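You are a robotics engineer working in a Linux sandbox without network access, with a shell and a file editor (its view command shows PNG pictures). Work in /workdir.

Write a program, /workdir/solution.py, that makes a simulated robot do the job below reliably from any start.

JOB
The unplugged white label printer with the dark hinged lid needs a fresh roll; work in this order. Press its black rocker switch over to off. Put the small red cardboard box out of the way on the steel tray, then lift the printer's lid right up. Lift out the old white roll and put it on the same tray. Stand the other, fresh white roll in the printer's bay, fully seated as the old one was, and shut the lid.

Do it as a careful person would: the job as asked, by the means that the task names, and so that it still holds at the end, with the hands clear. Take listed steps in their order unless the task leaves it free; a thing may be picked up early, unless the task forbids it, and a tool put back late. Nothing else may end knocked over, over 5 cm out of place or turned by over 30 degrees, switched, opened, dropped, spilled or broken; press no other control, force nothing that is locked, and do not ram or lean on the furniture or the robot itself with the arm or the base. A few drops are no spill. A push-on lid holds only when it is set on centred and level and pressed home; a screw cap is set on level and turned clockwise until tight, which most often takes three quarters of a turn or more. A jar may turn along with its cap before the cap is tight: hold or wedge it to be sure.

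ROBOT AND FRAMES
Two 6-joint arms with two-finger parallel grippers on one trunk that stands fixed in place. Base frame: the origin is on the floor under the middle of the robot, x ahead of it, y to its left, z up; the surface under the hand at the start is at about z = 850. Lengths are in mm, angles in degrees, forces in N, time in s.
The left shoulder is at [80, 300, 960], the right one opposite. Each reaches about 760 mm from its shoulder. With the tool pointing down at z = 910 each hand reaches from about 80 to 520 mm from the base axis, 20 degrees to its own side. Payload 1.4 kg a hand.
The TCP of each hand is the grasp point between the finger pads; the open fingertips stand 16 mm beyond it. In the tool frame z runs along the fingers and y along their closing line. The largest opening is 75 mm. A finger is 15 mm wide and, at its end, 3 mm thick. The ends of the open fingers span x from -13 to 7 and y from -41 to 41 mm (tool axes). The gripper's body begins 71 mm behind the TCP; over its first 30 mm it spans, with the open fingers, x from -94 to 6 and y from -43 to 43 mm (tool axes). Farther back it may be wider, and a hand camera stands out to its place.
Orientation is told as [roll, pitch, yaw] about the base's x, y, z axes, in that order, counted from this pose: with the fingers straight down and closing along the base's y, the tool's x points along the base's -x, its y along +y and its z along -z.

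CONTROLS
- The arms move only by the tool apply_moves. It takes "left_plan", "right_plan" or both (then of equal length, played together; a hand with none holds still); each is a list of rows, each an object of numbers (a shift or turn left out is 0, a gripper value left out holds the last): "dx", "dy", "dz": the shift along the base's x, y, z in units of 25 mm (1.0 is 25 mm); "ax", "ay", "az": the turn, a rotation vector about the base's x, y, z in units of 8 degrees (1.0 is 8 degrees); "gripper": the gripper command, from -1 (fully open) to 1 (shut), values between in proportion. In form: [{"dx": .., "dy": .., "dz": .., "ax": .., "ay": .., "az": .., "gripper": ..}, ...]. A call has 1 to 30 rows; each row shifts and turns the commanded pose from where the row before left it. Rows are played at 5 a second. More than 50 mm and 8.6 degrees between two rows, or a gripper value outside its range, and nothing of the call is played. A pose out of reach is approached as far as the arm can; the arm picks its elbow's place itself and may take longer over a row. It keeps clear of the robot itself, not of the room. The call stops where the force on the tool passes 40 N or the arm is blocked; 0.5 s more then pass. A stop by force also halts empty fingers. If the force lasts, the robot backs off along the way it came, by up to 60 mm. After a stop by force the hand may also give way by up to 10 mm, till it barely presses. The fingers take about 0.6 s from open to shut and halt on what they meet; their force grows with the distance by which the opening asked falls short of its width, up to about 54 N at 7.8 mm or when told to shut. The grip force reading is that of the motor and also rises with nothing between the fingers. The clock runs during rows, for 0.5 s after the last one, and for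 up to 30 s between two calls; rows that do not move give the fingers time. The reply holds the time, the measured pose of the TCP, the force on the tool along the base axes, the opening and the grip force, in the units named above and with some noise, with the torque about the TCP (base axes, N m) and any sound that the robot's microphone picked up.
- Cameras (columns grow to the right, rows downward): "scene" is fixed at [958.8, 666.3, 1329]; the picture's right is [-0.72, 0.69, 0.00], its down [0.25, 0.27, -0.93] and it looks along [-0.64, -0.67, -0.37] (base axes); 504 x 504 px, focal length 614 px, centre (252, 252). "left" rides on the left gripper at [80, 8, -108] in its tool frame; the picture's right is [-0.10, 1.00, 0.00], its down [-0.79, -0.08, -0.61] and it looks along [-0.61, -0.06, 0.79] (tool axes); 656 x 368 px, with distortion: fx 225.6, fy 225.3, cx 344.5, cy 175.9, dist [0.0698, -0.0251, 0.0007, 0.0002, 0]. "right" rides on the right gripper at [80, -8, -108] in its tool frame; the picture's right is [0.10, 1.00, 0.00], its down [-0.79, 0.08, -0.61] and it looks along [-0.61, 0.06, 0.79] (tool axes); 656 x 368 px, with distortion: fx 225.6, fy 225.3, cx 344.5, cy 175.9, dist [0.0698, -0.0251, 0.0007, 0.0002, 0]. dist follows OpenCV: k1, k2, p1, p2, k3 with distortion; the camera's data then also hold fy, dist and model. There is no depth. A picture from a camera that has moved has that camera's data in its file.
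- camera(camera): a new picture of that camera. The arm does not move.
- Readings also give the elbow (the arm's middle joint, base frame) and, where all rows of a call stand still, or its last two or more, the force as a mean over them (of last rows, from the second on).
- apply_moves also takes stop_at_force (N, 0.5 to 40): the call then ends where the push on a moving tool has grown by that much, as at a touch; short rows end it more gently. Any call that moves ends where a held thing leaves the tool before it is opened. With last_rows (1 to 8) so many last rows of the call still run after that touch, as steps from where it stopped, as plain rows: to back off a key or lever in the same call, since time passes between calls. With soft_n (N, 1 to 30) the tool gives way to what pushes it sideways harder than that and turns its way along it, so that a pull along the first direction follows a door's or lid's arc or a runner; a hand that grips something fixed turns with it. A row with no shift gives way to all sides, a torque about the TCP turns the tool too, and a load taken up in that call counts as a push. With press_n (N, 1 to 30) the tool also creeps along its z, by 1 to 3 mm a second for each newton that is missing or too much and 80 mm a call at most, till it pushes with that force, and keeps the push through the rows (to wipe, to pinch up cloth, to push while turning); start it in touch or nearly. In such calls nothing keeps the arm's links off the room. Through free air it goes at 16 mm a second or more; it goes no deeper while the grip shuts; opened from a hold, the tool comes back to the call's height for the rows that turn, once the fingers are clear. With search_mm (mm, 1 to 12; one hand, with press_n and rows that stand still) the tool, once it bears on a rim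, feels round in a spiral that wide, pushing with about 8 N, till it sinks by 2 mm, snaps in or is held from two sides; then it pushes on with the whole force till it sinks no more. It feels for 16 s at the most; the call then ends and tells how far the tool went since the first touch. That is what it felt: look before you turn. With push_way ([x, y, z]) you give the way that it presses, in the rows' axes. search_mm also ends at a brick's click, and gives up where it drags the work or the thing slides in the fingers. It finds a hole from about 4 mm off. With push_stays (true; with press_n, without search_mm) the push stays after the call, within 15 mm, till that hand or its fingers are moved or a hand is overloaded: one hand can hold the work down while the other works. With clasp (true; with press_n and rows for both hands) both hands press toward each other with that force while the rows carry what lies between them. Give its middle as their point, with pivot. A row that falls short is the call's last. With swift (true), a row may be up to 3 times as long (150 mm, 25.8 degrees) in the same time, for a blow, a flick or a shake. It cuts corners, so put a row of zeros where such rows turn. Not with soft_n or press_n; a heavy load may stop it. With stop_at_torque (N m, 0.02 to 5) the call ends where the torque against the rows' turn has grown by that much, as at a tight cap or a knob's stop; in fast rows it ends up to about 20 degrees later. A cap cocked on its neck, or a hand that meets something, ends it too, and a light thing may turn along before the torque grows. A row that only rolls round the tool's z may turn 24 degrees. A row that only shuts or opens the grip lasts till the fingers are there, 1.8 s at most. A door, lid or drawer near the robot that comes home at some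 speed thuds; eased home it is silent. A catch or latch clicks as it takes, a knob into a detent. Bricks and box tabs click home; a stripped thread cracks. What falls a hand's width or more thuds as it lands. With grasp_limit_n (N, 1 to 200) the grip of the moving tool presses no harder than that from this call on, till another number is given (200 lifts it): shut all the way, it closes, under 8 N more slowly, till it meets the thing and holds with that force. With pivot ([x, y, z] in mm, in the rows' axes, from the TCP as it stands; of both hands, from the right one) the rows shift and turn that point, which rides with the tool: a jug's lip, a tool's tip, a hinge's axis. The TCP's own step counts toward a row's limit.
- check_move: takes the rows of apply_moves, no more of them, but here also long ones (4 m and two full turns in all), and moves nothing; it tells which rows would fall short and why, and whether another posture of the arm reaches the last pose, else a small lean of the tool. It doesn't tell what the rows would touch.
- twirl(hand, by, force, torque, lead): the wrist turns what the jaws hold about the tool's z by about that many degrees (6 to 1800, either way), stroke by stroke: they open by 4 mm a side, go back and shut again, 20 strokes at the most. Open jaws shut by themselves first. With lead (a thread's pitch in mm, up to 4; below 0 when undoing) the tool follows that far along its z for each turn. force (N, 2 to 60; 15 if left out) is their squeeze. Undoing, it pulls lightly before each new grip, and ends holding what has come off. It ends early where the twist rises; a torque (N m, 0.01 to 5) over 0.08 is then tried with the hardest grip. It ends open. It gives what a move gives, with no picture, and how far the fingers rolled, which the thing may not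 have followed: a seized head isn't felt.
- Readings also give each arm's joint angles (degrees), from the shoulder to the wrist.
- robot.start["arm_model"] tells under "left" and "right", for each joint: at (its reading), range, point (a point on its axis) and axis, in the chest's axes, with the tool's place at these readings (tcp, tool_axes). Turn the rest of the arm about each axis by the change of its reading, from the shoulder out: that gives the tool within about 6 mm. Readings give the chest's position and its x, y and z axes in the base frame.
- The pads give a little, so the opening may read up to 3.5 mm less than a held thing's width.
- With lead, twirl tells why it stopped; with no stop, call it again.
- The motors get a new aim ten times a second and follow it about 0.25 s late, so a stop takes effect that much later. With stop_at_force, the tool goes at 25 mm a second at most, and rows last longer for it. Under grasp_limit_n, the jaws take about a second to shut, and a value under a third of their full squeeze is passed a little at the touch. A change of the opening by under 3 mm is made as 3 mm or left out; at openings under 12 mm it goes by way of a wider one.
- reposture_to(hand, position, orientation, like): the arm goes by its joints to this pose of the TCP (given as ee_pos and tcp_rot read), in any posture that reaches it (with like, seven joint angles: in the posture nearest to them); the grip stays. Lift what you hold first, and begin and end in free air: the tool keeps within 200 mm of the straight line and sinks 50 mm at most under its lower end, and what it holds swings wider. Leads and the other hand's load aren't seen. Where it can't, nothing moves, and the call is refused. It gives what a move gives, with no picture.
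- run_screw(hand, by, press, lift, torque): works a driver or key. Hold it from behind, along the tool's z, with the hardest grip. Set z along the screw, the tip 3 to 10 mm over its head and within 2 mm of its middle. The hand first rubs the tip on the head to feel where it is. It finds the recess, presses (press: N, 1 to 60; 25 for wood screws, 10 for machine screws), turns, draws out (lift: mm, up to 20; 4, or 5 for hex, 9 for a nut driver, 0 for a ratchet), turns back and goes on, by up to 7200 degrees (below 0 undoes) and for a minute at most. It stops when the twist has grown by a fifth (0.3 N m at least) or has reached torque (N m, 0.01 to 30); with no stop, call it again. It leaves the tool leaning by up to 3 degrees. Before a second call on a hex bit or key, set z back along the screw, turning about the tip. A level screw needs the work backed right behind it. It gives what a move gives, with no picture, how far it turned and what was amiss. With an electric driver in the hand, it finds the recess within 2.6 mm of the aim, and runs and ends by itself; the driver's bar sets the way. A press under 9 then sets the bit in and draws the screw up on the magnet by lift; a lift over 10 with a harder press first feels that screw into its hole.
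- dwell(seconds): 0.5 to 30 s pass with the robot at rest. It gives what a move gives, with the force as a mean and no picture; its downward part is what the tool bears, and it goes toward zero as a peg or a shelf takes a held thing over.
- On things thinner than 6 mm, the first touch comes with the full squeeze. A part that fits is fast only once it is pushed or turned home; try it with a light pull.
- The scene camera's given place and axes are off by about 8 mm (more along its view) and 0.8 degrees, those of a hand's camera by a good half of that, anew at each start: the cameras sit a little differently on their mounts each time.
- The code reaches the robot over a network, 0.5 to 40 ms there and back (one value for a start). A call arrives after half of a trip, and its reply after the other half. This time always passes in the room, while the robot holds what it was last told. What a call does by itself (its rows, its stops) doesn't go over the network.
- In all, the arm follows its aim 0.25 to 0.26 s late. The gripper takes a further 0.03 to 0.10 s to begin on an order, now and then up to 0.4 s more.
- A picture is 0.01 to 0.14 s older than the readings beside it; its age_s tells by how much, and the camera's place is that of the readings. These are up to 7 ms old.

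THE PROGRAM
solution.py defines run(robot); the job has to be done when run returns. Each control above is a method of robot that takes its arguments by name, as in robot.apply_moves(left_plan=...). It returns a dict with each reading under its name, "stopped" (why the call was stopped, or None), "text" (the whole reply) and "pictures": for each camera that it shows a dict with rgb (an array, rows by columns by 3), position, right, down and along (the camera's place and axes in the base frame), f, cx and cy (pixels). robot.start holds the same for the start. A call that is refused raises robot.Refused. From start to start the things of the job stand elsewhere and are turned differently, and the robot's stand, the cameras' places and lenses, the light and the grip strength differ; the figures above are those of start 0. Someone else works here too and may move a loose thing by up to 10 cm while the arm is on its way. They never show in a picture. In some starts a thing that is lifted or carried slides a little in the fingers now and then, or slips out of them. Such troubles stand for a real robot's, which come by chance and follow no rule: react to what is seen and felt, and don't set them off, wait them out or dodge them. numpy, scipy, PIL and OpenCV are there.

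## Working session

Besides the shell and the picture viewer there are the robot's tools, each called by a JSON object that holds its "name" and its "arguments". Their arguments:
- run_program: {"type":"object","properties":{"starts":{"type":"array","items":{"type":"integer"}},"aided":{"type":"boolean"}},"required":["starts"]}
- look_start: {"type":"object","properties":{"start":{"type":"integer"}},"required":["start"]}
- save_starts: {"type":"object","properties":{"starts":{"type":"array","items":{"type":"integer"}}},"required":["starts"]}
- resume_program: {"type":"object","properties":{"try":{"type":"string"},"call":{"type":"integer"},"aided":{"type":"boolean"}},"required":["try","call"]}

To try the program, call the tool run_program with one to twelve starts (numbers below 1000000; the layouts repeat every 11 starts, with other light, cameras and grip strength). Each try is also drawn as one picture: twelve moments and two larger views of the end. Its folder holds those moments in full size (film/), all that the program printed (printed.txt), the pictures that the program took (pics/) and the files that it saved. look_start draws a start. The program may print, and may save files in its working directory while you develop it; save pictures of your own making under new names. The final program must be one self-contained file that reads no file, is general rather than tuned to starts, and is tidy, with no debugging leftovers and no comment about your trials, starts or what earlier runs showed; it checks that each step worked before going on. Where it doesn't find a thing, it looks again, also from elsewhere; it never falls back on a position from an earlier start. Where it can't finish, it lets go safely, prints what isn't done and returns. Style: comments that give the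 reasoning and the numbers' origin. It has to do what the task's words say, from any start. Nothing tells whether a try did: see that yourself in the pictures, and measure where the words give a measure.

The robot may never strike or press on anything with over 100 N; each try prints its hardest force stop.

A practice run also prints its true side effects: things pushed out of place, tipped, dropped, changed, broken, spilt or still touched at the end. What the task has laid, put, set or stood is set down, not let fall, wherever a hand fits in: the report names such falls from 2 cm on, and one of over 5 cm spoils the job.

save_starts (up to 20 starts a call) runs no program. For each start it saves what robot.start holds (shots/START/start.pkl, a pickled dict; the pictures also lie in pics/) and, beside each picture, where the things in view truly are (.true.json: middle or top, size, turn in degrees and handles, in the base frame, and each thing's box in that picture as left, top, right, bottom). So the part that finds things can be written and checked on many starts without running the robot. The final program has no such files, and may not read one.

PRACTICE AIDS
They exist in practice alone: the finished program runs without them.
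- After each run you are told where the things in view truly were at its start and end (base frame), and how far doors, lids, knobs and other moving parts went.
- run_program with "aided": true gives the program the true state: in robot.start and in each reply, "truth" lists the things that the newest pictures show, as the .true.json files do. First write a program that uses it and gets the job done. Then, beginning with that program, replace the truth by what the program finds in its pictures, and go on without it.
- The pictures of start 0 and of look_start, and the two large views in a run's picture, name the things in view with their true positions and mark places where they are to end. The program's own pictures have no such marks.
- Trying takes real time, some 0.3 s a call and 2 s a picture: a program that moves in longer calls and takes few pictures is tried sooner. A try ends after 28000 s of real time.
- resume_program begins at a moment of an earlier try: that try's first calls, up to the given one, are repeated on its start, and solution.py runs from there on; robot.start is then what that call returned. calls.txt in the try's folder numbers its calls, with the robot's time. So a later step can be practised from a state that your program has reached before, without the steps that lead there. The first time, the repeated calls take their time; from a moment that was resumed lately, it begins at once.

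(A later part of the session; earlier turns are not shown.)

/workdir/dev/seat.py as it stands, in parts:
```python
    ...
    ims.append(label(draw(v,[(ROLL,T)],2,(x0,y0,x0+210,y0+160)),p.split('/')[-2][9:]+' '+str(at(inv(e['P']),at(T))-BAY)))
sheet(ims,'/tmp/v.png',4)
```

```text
truly, at the end (base frame, mm): label printer power switch middle [562.0, -127.0, 888.0], turned to -7.0 degrees (shut -7.0, open 7.0); spare parts box middle [447.0, 235.0, 861.0], turned -11.0 degrees; steel tray middle [482.0, 305.0, 862.0], turned 1.0 degrees; label printer lid middle [520.0, 13.0, 959.0], turned to -0.0 degrees (shut 0.0, open 100.0); label roll middle [482.0, 355.0, 875.0], turned 127.0 degrees; label roll bay top [520.0, 15.0, 909.0], turned 0.0 degrees; label printer print key middle [528.0, -133.0, 882.0], slid to -0.0 (shut 0.0, open 3.0); label printer cord middle [544.0, 108.0, 890.0]; label printer middle [520.0, -40.0, 890.0], turned 0.0 degrees; label printer plug middle [620.0, 110.0, 872.0], turned -89.0 degrees; green-capped vial middle [706.0, -300.0, 869.0], turned -94.0 degrees; tablet middle [698.0, 366.0, 857.0], turned -46.0 degrees; green-capped vial middle [706.0, -272.0, 869.0], turned -81.0 degrees; green-capped vial middle [706.0, -328.0, 869.0], turned -99.0 degrees; green-capped vial middle [706.0, -244.0, 869.0], turned -105.0 degrees; yellow-capped vial middle [706.0, -356.0, 869.0], turned -86.0 degrees
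truly, parts that move: label printer power switch turns from -7 (shut) to 7 (open) degrees: 7 at the start, -7 to 7 on the way, -7 at the end; label printer lid turns from 0 (shut) to 100 (open) degrees: -0 at the start, -0 to 100 on the way, -0 at the end; label printer print key slides from 0 (shut) to 3 (open) mm: -0 at the start, -0 to -0 on the way, -0 at the end; label drawer slides from 0 (shut) to 458 (open) mm: 0 at the start, 0 to 0 on the way, 0 at the end; vial drawer slides from 0 (shut) to 458 (open) mm: 0 at the start, 0 to 0 on the way, 0 at the end; analytical balance tare button slides from 0 (shut) to 2 (open) mm: -0 at the start, -0 to -0 on the way, -0 at the end
Done: the printer is off and shut, with the fresh roll in it.

start 777001: the program ran to its end; ended at 301 s after 161 calls; force stops 0; side effects: none; picture: runs/022_start777001/film.png
truly, at the start (base frame, mm): label printer power switch middle [562.0, -227.0, 888.0], turned to 7.0 degrees (shut -7.0, open 7.0); spare parts box middle [520.0, -73.0, 984.0], turned 33.0 degrees; steel tray middle [502.0, 179.0, 862.0], turned 95.0 degrees; label printer lid middle [520.0, -87.0, 959.0], turned to -0.0 degrees (shut 0.0, open 100.0); label roll middle [567.0, -328.0, 873.0], turned -156.0 degrees; label roll bay top [520.0, -85.0, 909.0], turned 0.0 degrees; label printer print key middle [528.0, -233.0, 882.0], slid to -0.0 (shut 0.0, open 3.0); label printer middle [520.0, -140.0, 890.0], turned 0.0 degrees; green-capped vial middle [706.0, -344.0, 869.0], turned -105.0 degrees; green-capped vial middle [706.0, -372.0, 869.0], turned -81.0 degrees; crimp-top vial middle [706.0, -228.0, 869.0], turned -90.0 degrees; label drawer middle [674.0, -340.0, 721.0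], slid to 0.0 (shut 0.0, open 458.0); green-capped vial middle [706.0, -400.0, 869.0], turned -94.0 degrees; crimp-top vial middle [706.0, -200.0, 869.0], turned -90.0 degrees; green-capped vial middle [706.0, -428.0, 869.0], turned -99.0 degrees; crimp-top vial middle [706.0, -172.0, 869.0], turned -90.0 degrees
truly, at the end (base frame, mm): label printer power switch middle [562.0, -227.0, 888.0], turned to -7.0 degrees (shut -7.0, open 7.0); spare parts box middle [443.0, 142.0, 861.0], turned 50.0 degrees; steel tray middle [502.0, 179.0, 862.0], turned 95.0 degrees; label printer lid middle [520.0, -87.0, 959.0], turned to -0.0 degrees (shut 0.0, open 100.0); label roll middle [553.0, 155.0, 875.0], turned -31.0 degrees; label roll bay top [520.0, -85.0, 909.0], turned 0.0 degrees; label printer print key middle [528.0, -233.0, 882.0], slid to -0.0 (shut 0.0, open 3.0); label printer middle [520.0, -140.0, 890.0], turned 0.0 degrees; label printer cord middle [544.0, 8.0, 890.0]; tablet middle [698.0, 292.0, 857.0], turned 53.0 degrees; tablet middle [698.0, 266.0, 857.0], turned -46.0 degrees; green-capped vial middle [706.0, -344.0, 869.0], turned -105.0 degrees; green-capped vial middle [706.0, -372.0, 869.0], turned -81.0 degrees; crimp-top vial middle [706.0, -228.0, 869.0], turned -90.0 degrees; tablet dish middle [705.0, 280.0, 857.0], turned -90.0 degrees; tablet middle [712.0, 279.0, 857.0], turned 36.0 degrees
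truly, parts that move: label printer power switch turns from -7 (shut) to 7 (open) degrees: 7 at the start, -7 to 7 on the way, -7 at the end; label printer lid turns from 0 (shut) to 100 (open) degrees: -0 at the start, -0 to 100 on the way, -0 at the end; label printer print key slides from 0 (shut) to 3 (open) mm: -0 at the start, -0 to -0 on the way, -0 at the end; label drawer slides from 0 (shut) to 458 (open) mm: 0 at the start, 0 to 0 on the way, 0 at the end; vial drawer slides from 0 (shut) to 458 (open) mm: 0 at the start, 0 to 0 on the way, 0 at the end; filter drawer slides from 0 (shut) to 458 (open) mm: 0 at the start, 0 to 0 on the way, 0 at the end
Done: the printer is off and shut, with the fresh roll in it.
```

```bash
cd /workdir/runs; ls 022_start551112 022_start551112/film; ls 022_start551112/pics | tail -30; head -30 022_start551112/calls.txt | cut -c1-220; for d in 022_*; do echo "$d: left=$(grep -c 'left the tool' $d/calls.txt) thud=$(grep -ci thud $d/calls.txt) stop=$(grep -ci stopped $d/calls.txt) pics=$(ls $d/pics/*.png | wc -l)"; cmp $d/solution.py ../solution.py; done
```

```text
022_start551112:
calls.txt
film
film.png
pics
printed.txt
solution.py

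022_start551112/film:
00_0s.png
01_22s.png
02_45s.png
03_71s.png
04_90s.png
05_122s.png
06_152s.png
07_196s.png
08_232s.png
09_287s.png
10_338s.png
11_417s.png
177_right.json
177_right.png
190_right.json
190_right.png
191_scene.json
191_scene.png
192_left.json
192_left.png
196_right.json
196_right.png
198_right.json
198_right.png
200_right.json
200_right.png
210_right.json
210_right.png
224_right.json
224_right.png
227_left.json
227_left.png
229_left.json
229_left.png
232_left.json
232_left.png
237_left.json
237_left.png
239_left.json
239_left.png
246_left.json
246_left.png
1 2.3 s apply_moves
2 3.8 s apply_moves
3 5.6 s apply_moves
4 7.3 s apply_moves
5 7.3 s camera
6 8.4 s camera
7 9.2 s camera
8 15.0 s apply_moves
9 17.2 s apply_moves
10 17.2 s camera
11 19.6 s apply_moves
12 19.6 s camera
13 22.2 s apply_moves
14 22.2 s camera
15 25.3 s apply_moves
16 26.9 s apply_moves
17 29.2 s apply_moves
18 29.2 s camera
19 32.5 s apply_moves
20 35.5 s apply_moves
21 35.5 s camera
22 45.3 s apply_moves
23 48.7 s apply_moves
24 48.7 s camera
25 50.9 s apply_moves
26 51.0 s camera
27 52.2 s apply_moves
28 53.9 s apply_moves
29 53.9 s camera
30 56.7 s apply_moves
022_start550000: left=0 thud=0 stop=0 pics=39
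022_start551112: left=0 thud=0 stop=0 pics=52
022_start552224: left=0 thud=0 stop=0 pics=41
022_start553336: left=0 thud=0 stop=0 pics=40
022_start554448: left=0 thud=0 stop=0 pics=46
022_start555560: left=0 thud=0 stop=0 pics=39
022_start556672: left=0 thud=0 stop=0 pics=44
022_start557784: left=0 thud=0 stop=0 pics=39
022_start558896: left=0 thud=0 stop=0 pics=44
022_start560008: left=0 thud=0 stop=0 pics=42
022_start561120: left=0 thud=0 stop=0 pics=45
022_start777001: left=0 thud=0 stop=0 pics=40
```

View /workdir/runs/022_start551112/film.png

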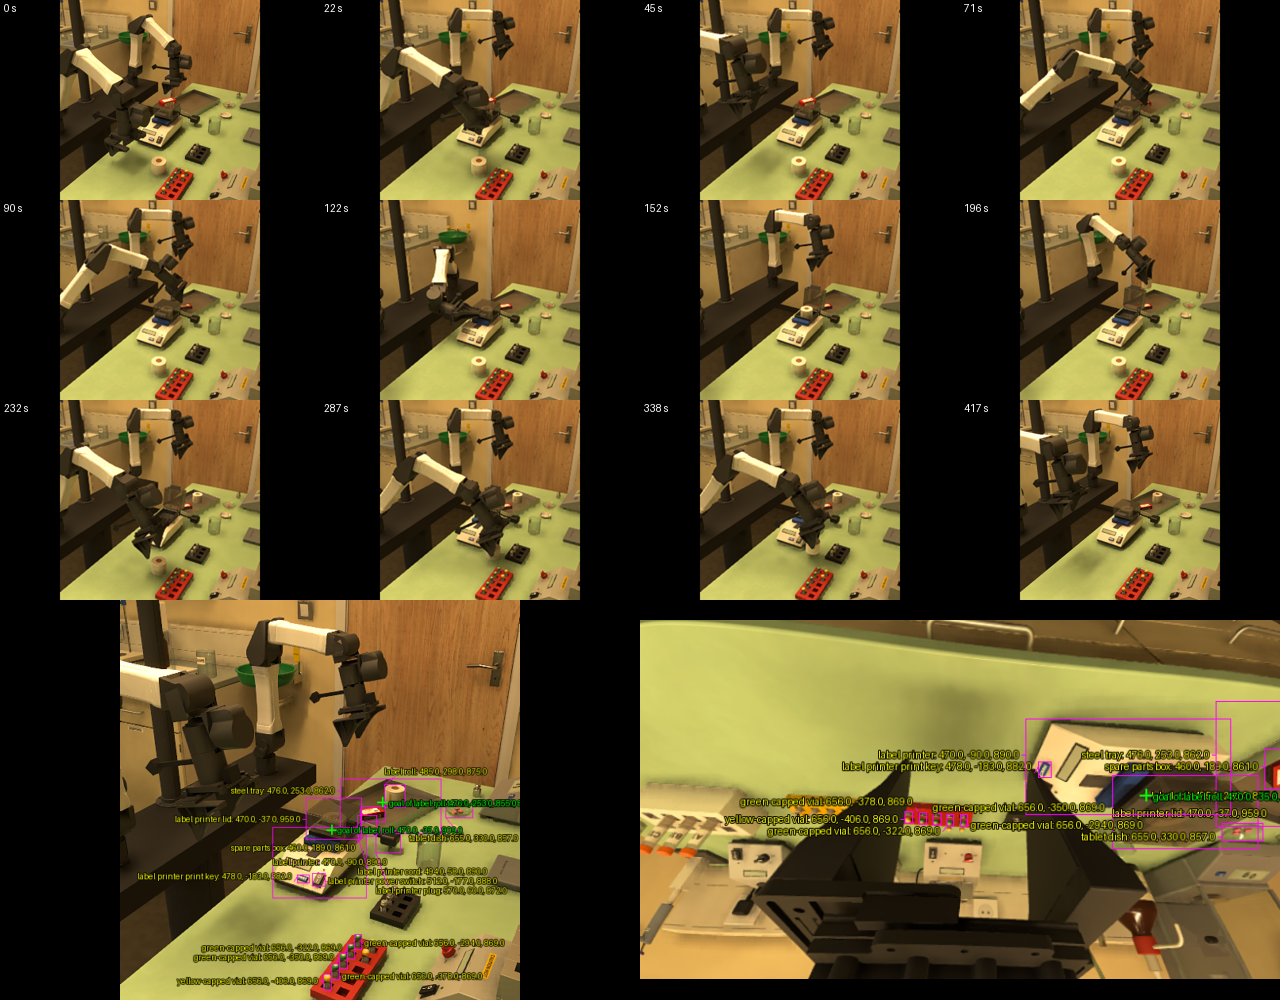

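```bash
cd /workdir/runs; cat > /tmp/mk.py <<'E'
import sys,glob,cv2,numpy as np,os
d=sys.argv[1]; a=int(sys.argv[2]); b=int(sys.argv[3])
fs=sorted(glob.glob(f'/workdir/runs/{d}/pics/*.png'))
ims=[]
for i,f in enumerate(fs):
    if a<=i<b:
        im=cv2.imread(f); s=400/im.shape[1] if im.shape[1]>600 else 224/im.shape[0]
        im=cv2.resize(im,None,fx=s,fy=s,interpolation=cv2.INTER_AREA); c=np.zeros((226,402,3),np.uint8); c[:im.shape[0],:im.shape[1]]=im[:226,:402]
        cv2.putText(c,f'{i} {os.path.basename(f)[:-4]}',(4,14),0,0.5,(0,0,0),3); cv2.putText(c,f'{i} {os.path.basename(f)[:-4]}',(4,14),0,0.5,(255,255,255),1); ims.append(c)
while len(ims)%4: ims.append(np.zeros_like(ims[0]))
cv2.imwrite(sys.argv[4] if len(sys.argv)>4 else '/tmp/v.png',np.vstack([np.hstack(ims[i:i+4]) for i in range(0,len(ims),4)]))
E
python /tmp/mk.py 022_start551112 28 52; sed -n 100,213p 022_start551112/calls.txt | awk '{printf "%s:%s%s ", $1,$2,($4=="camera"?"C":"")}'
```

```text
100:187.9 101:196.4 102:197.9 103:197.9C 104:199.8 105:200.8 106:201.7 107:202.6 108:204.3 109:205.7 110:206.8 111:207.7 112:208.9 113:210.0 114:210.9 115:211.9 116:214.6 117:214.6C 118:218.7 119:221.9 120:221.9C 121:227.0 122:229.4 123:229.4C 124:231.9 125:231.9C 126:233.5 127:235.2 128:235.2C 129:238.5 130:239.4 131:240.3 132:242.1 133:244.2 134:245.5 135:247.7 136:248.6 137:251.8 138:254.8 139:254.8C 140:255.4C 141:256.4C 142:272.0 143:274.6 144:274.6C 145:277.2 146:277.3C 147:280.0 148:280.1C 149:283.2 150:284.1 151:285.1 152:286.2 153:287.1 154:288.1 155:289.6 156:292.8 157:293.9 158:297.5 159:300.5 160:300.5C 161:301.4C 162:302.3C 163:320.6 164:323.2 165:323.2C 166:325.6 167:325.6C 168:328.3 169:328.3C 170:331.2 171:332.2 172:333.1 173:334.8 174:337.0 175:338.1 176:339.2 177:343.2 178:343.2C 179:345.1 180:346.1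 181:347.0 182:348.7 183:350.1 184:351.2 185:352.3 186:353.5 187:354.8 188:355.7 189:356.7 190:359.0 191:359.0C 192:365.6 193:370.8 194:370.9C 195:374.1 196:374.1C 197:376.5 198:376.6C 199:378.0 200:380.3 201:381.4 202:386.2 203:386.2C 204:391.0 205:391.1C 206:398.7 207:400.2 208:402.6 209:403.5 210:405.9 211:405.9C 212:414.2 213:417.2 
```

View /tmp/v.png

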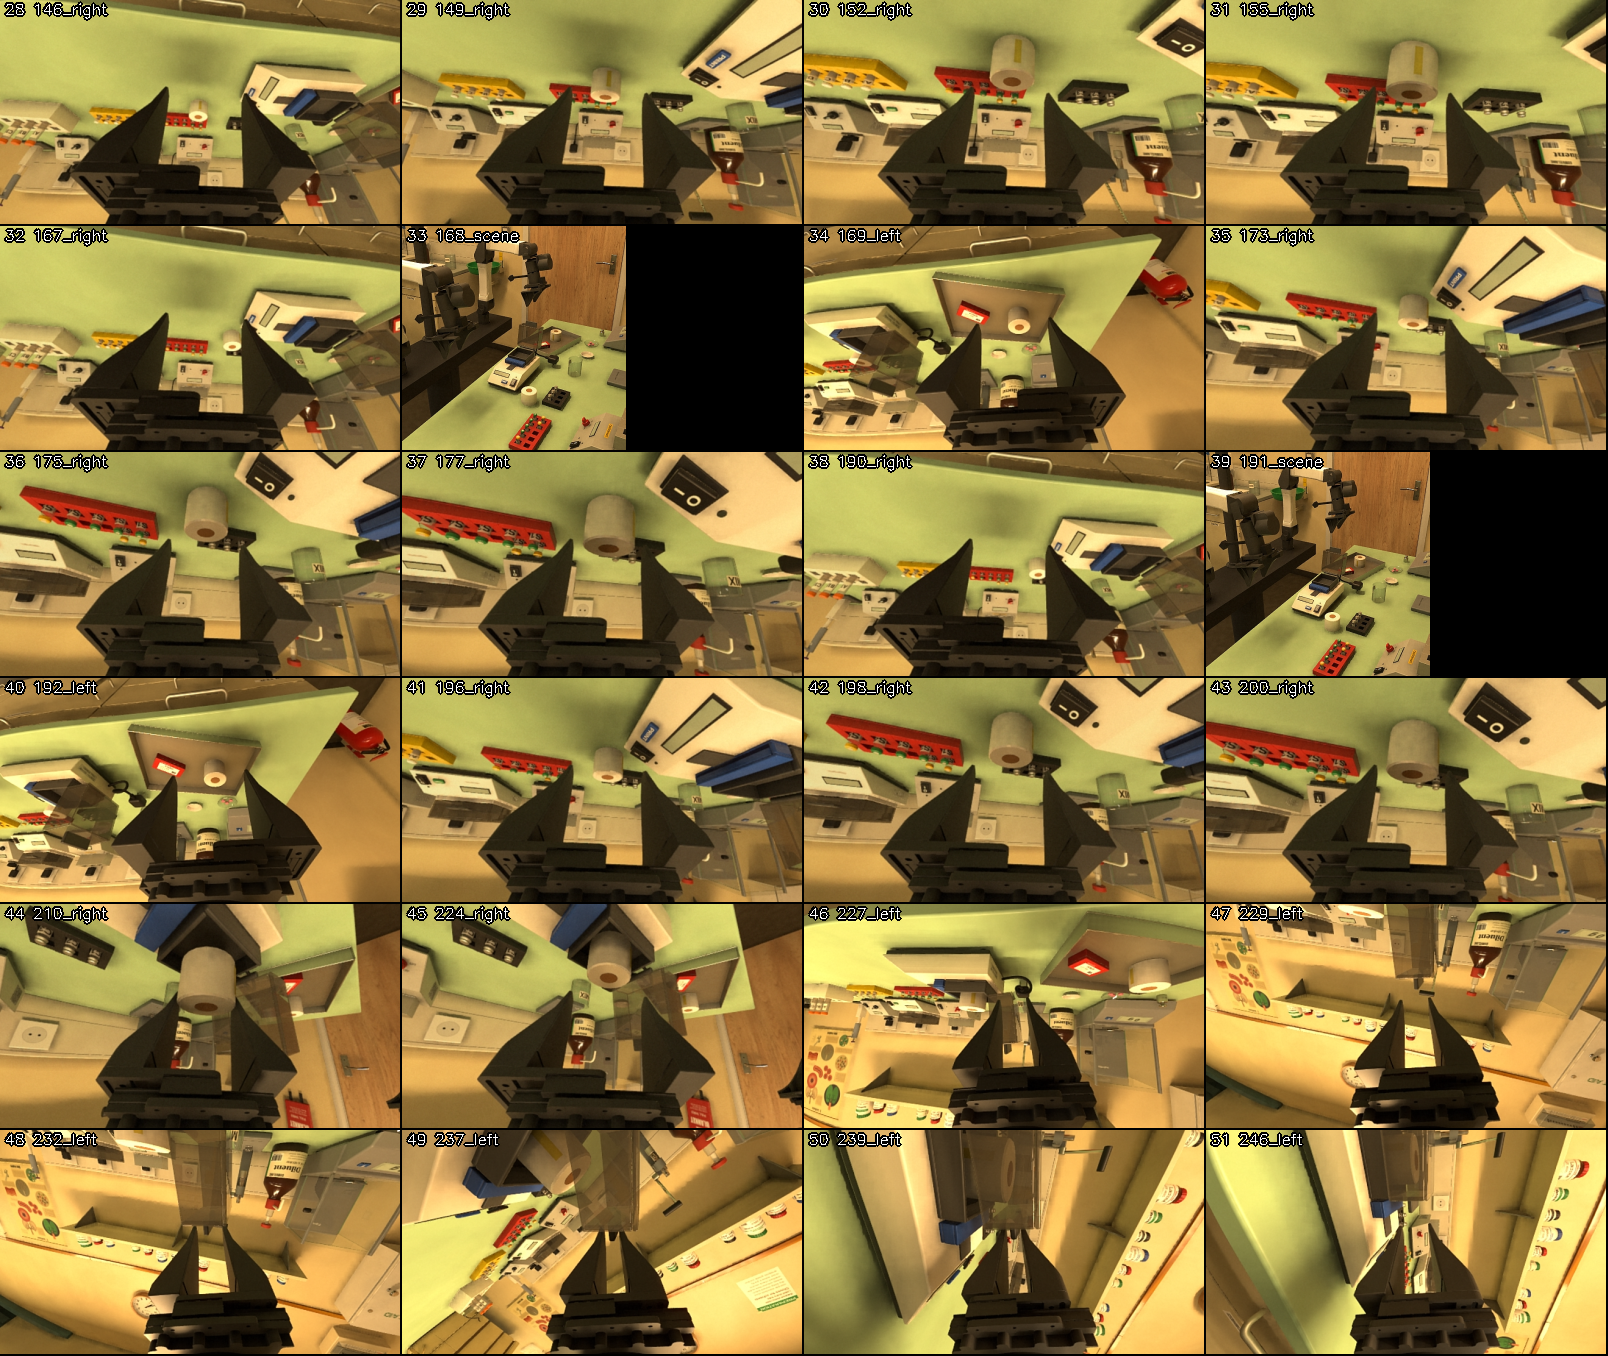

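```bash
cd /workdir/runs; cat > /tmp/seat2.py <<'E'
import sys,glob,cv2,numpy as np,os,json
ims=[]
for d in sorted(glob.glob(f'/workdir/runs/{sys.argv[1]}_*')):
    fs=sorted(glob.glob(d+'/pics/*.png'))
    # the picture after letting go in the bay: the last one that follows a long run of short calls (lowering)
    rows=[l.split() for l in open(d+'/calls.txt')]
    cams=[int(r[0]) for r in rows if r[3]=='camera']
    gaps=np.diff(cams); off=len(fs)-len(cams)
    k=max(i for i,g in enumerate(gaps[:-2]) if g>=9)+1
    f=fs[k+off]; im=cv2.imread(f)
    c=cv2.resize(im[0:200,210:470],None,fx=1.6,fy=1.6,interpolation=cv2.INTER_CUBIC)
    t=d.split('start')[1]+' '+os.path.basename(f)[:-4]
    cv2.putText(c,t,(4,16),0,0.55,(0,0,0),3); cv2.putText(c,t,(4,16),0,0.55,(255,255,255),1); ims.append(c)
    print(t,' '.join(os.path.basename(x)[4] for x in fs))
while len(ims)%4: ims.append(np.zeros_like(ims[0]))
cv2.imwrite('/tmp/v.png',np.vstack([np.hstack(ims[i:i+4]) for i in range(0,len(ims),4)]))
E
python /tmp/seat2.py 022
```

```text
550000 181_left l r s r s l r r r r r l l l l l l l l l l r l l l l l r r r r r r l l l l l l
551112 224_right l r s r s l r r r r r r r r r r l l l l l l r l l l l l r r r r r s l r r r r s l r r r r r l l l l l l
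552224 161_right l r s r s l r r r r r s r r r r r r r r r r r r r r r r r r r r r r r r r r r r r
553336 165_right l r s r s l r r r r r s l l l l l r r r r r r l l l l l r r r r r r r r r r r r
554448 169_right l r s r s l r r r r r s r r r r r r s r r r r r r s l l r r r r r r r r r r r r r r r r r r
555560 156_right l r s r s l r r r r r r r r r r r r r r r l l l l l l r r r r r r r r r r r r
556672 181_right l r s r s l r r r r r s l l l l l r r r r r r r s r r r r r r r r r r r r r r r r r r r
557784 167_right l r s r s l r r r r r r r r r r l l l l l l r l l l l r r r r r r l l l l l l
558896 206_left l r s r s l r r r r r r r r r r l l l l l l l l l l r l l l l l r r r r r r l l l l l l
560008 167_right l r s r s l r r r r r s l l l l l r r r r r r r r r r r r s r r r r r r r r r r r r
561120 206_left l r s r s l r r r r r r r r r l l l l l l l l l l l r l l l l l r s r r r r r l l l l l l
777001 164_right l r s r s l r r r r r s r r r r r r r r r r r l l l l l r r r r r r r r r r r r
```

View /tmp/v.png

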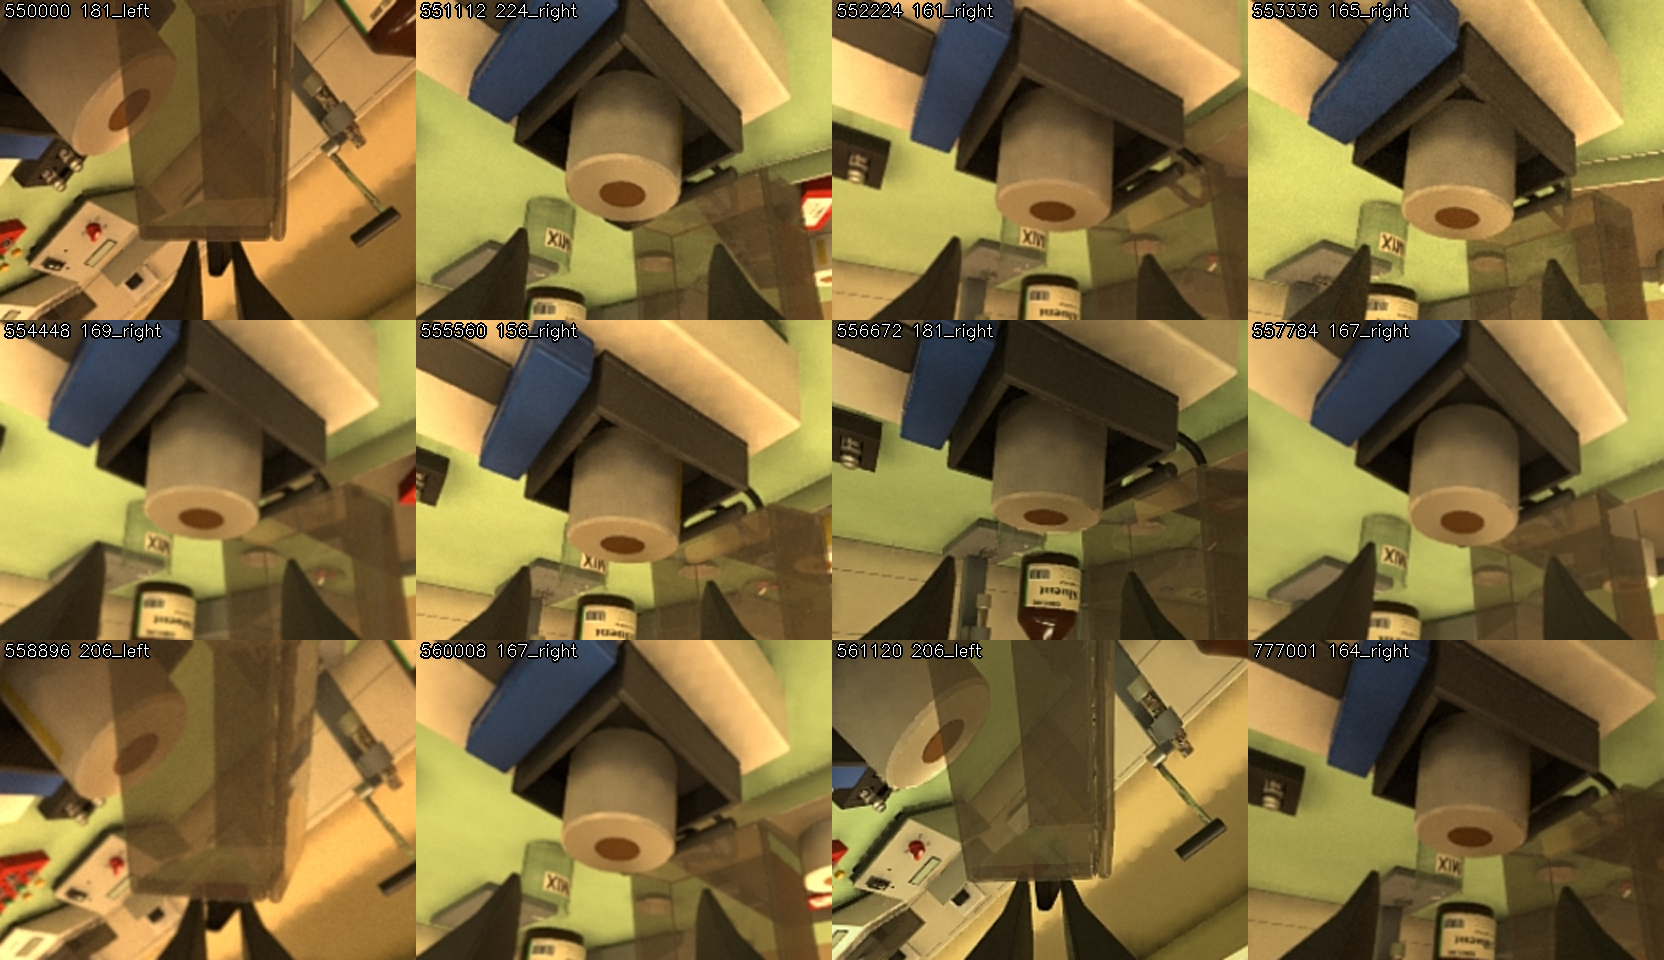

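```bash
cd /workdir/runs; python - <<'E'
import glob,cv2,numpy as np,os
ims=[]
for s in (550000,558896,561120):
    f=sorted(glob.glob(f'022_start{s}/pics/*.png'))[-7]; im=cv2.imread(f)
    c=cv2.resize(im[0:200,210:470],None,fx=1.6,fy=1.6,interpolation=cv2.INTER_CUBIC)
    t=f'{s} '+os.path.basename(f)[:-4]
    cv2.putText(c,t,(4,16),0,0.55,(0,0,0),3); cv2.putText(c,t,(4,16),0,0.55,(255,255,255),1); ims.append(c)
cv2.imwrite('/tmp/v.png',np.hstack(ims))
E
python /tmp/mk.py 022_start554448 10 34 /tmp/v2.png; python /tmp/mk.py 022_start556672 17 37 /tmp/v3.png
```

```text
(no output)
```

View /tmp/v.png

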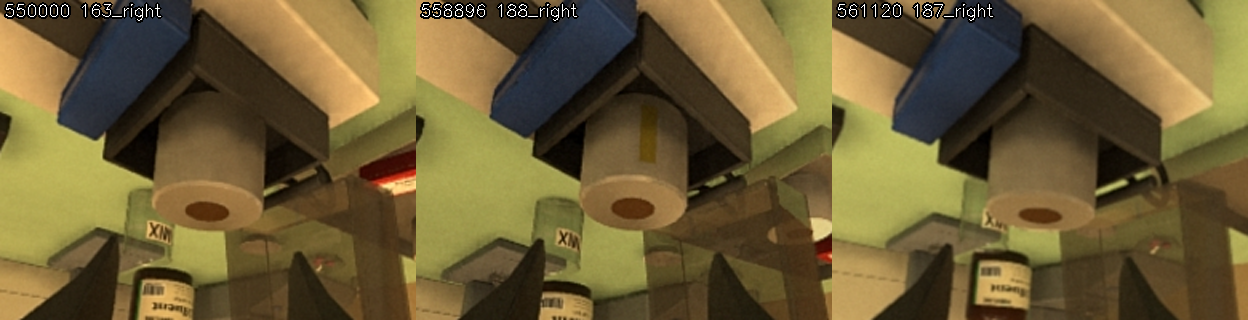

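View /tmp/v2.png

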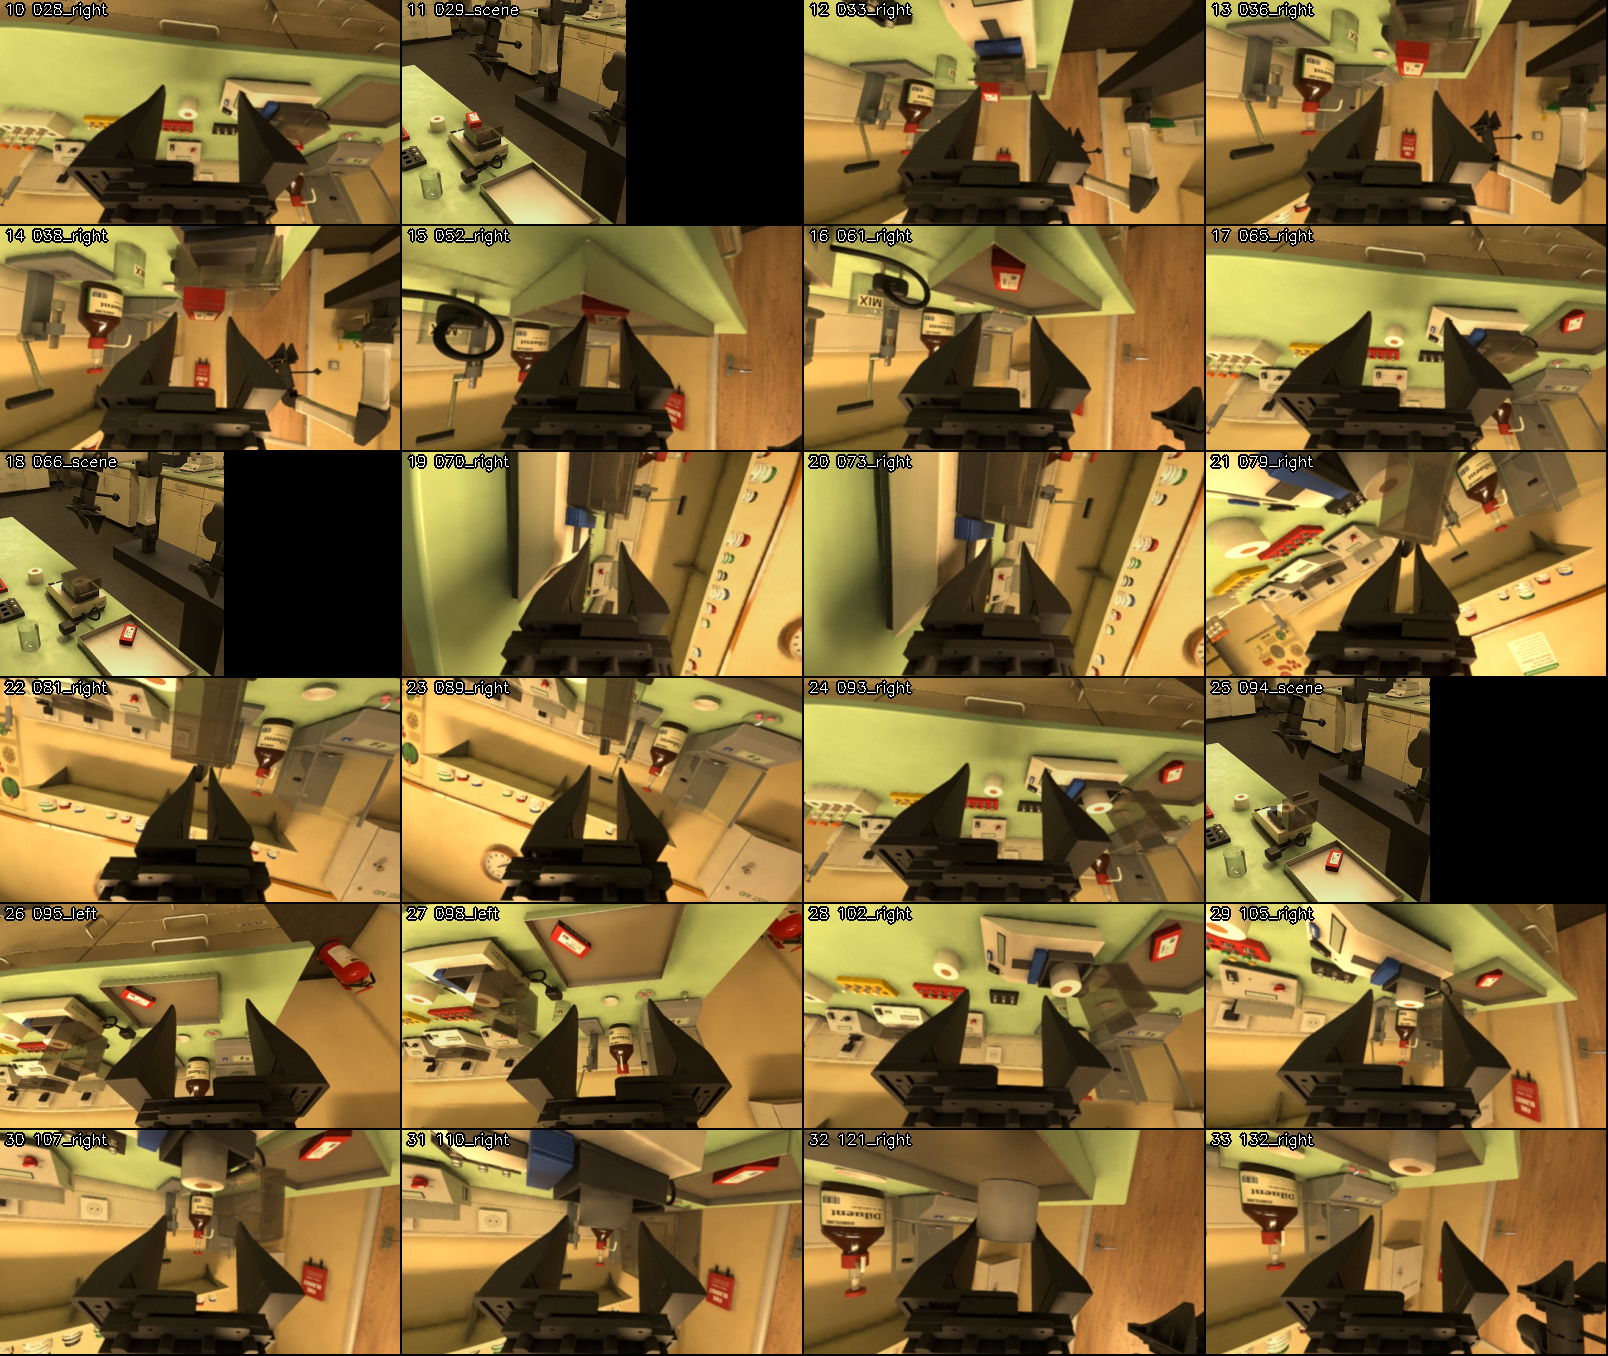

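```bash
cd /workdir/runs; python /tmp/mk.py 022_start558896 9 33 /tmp/v.png; python /tmp/mk.py 022_start561120 9 37 /tmp/v2.png
```

```text
(no output)
```

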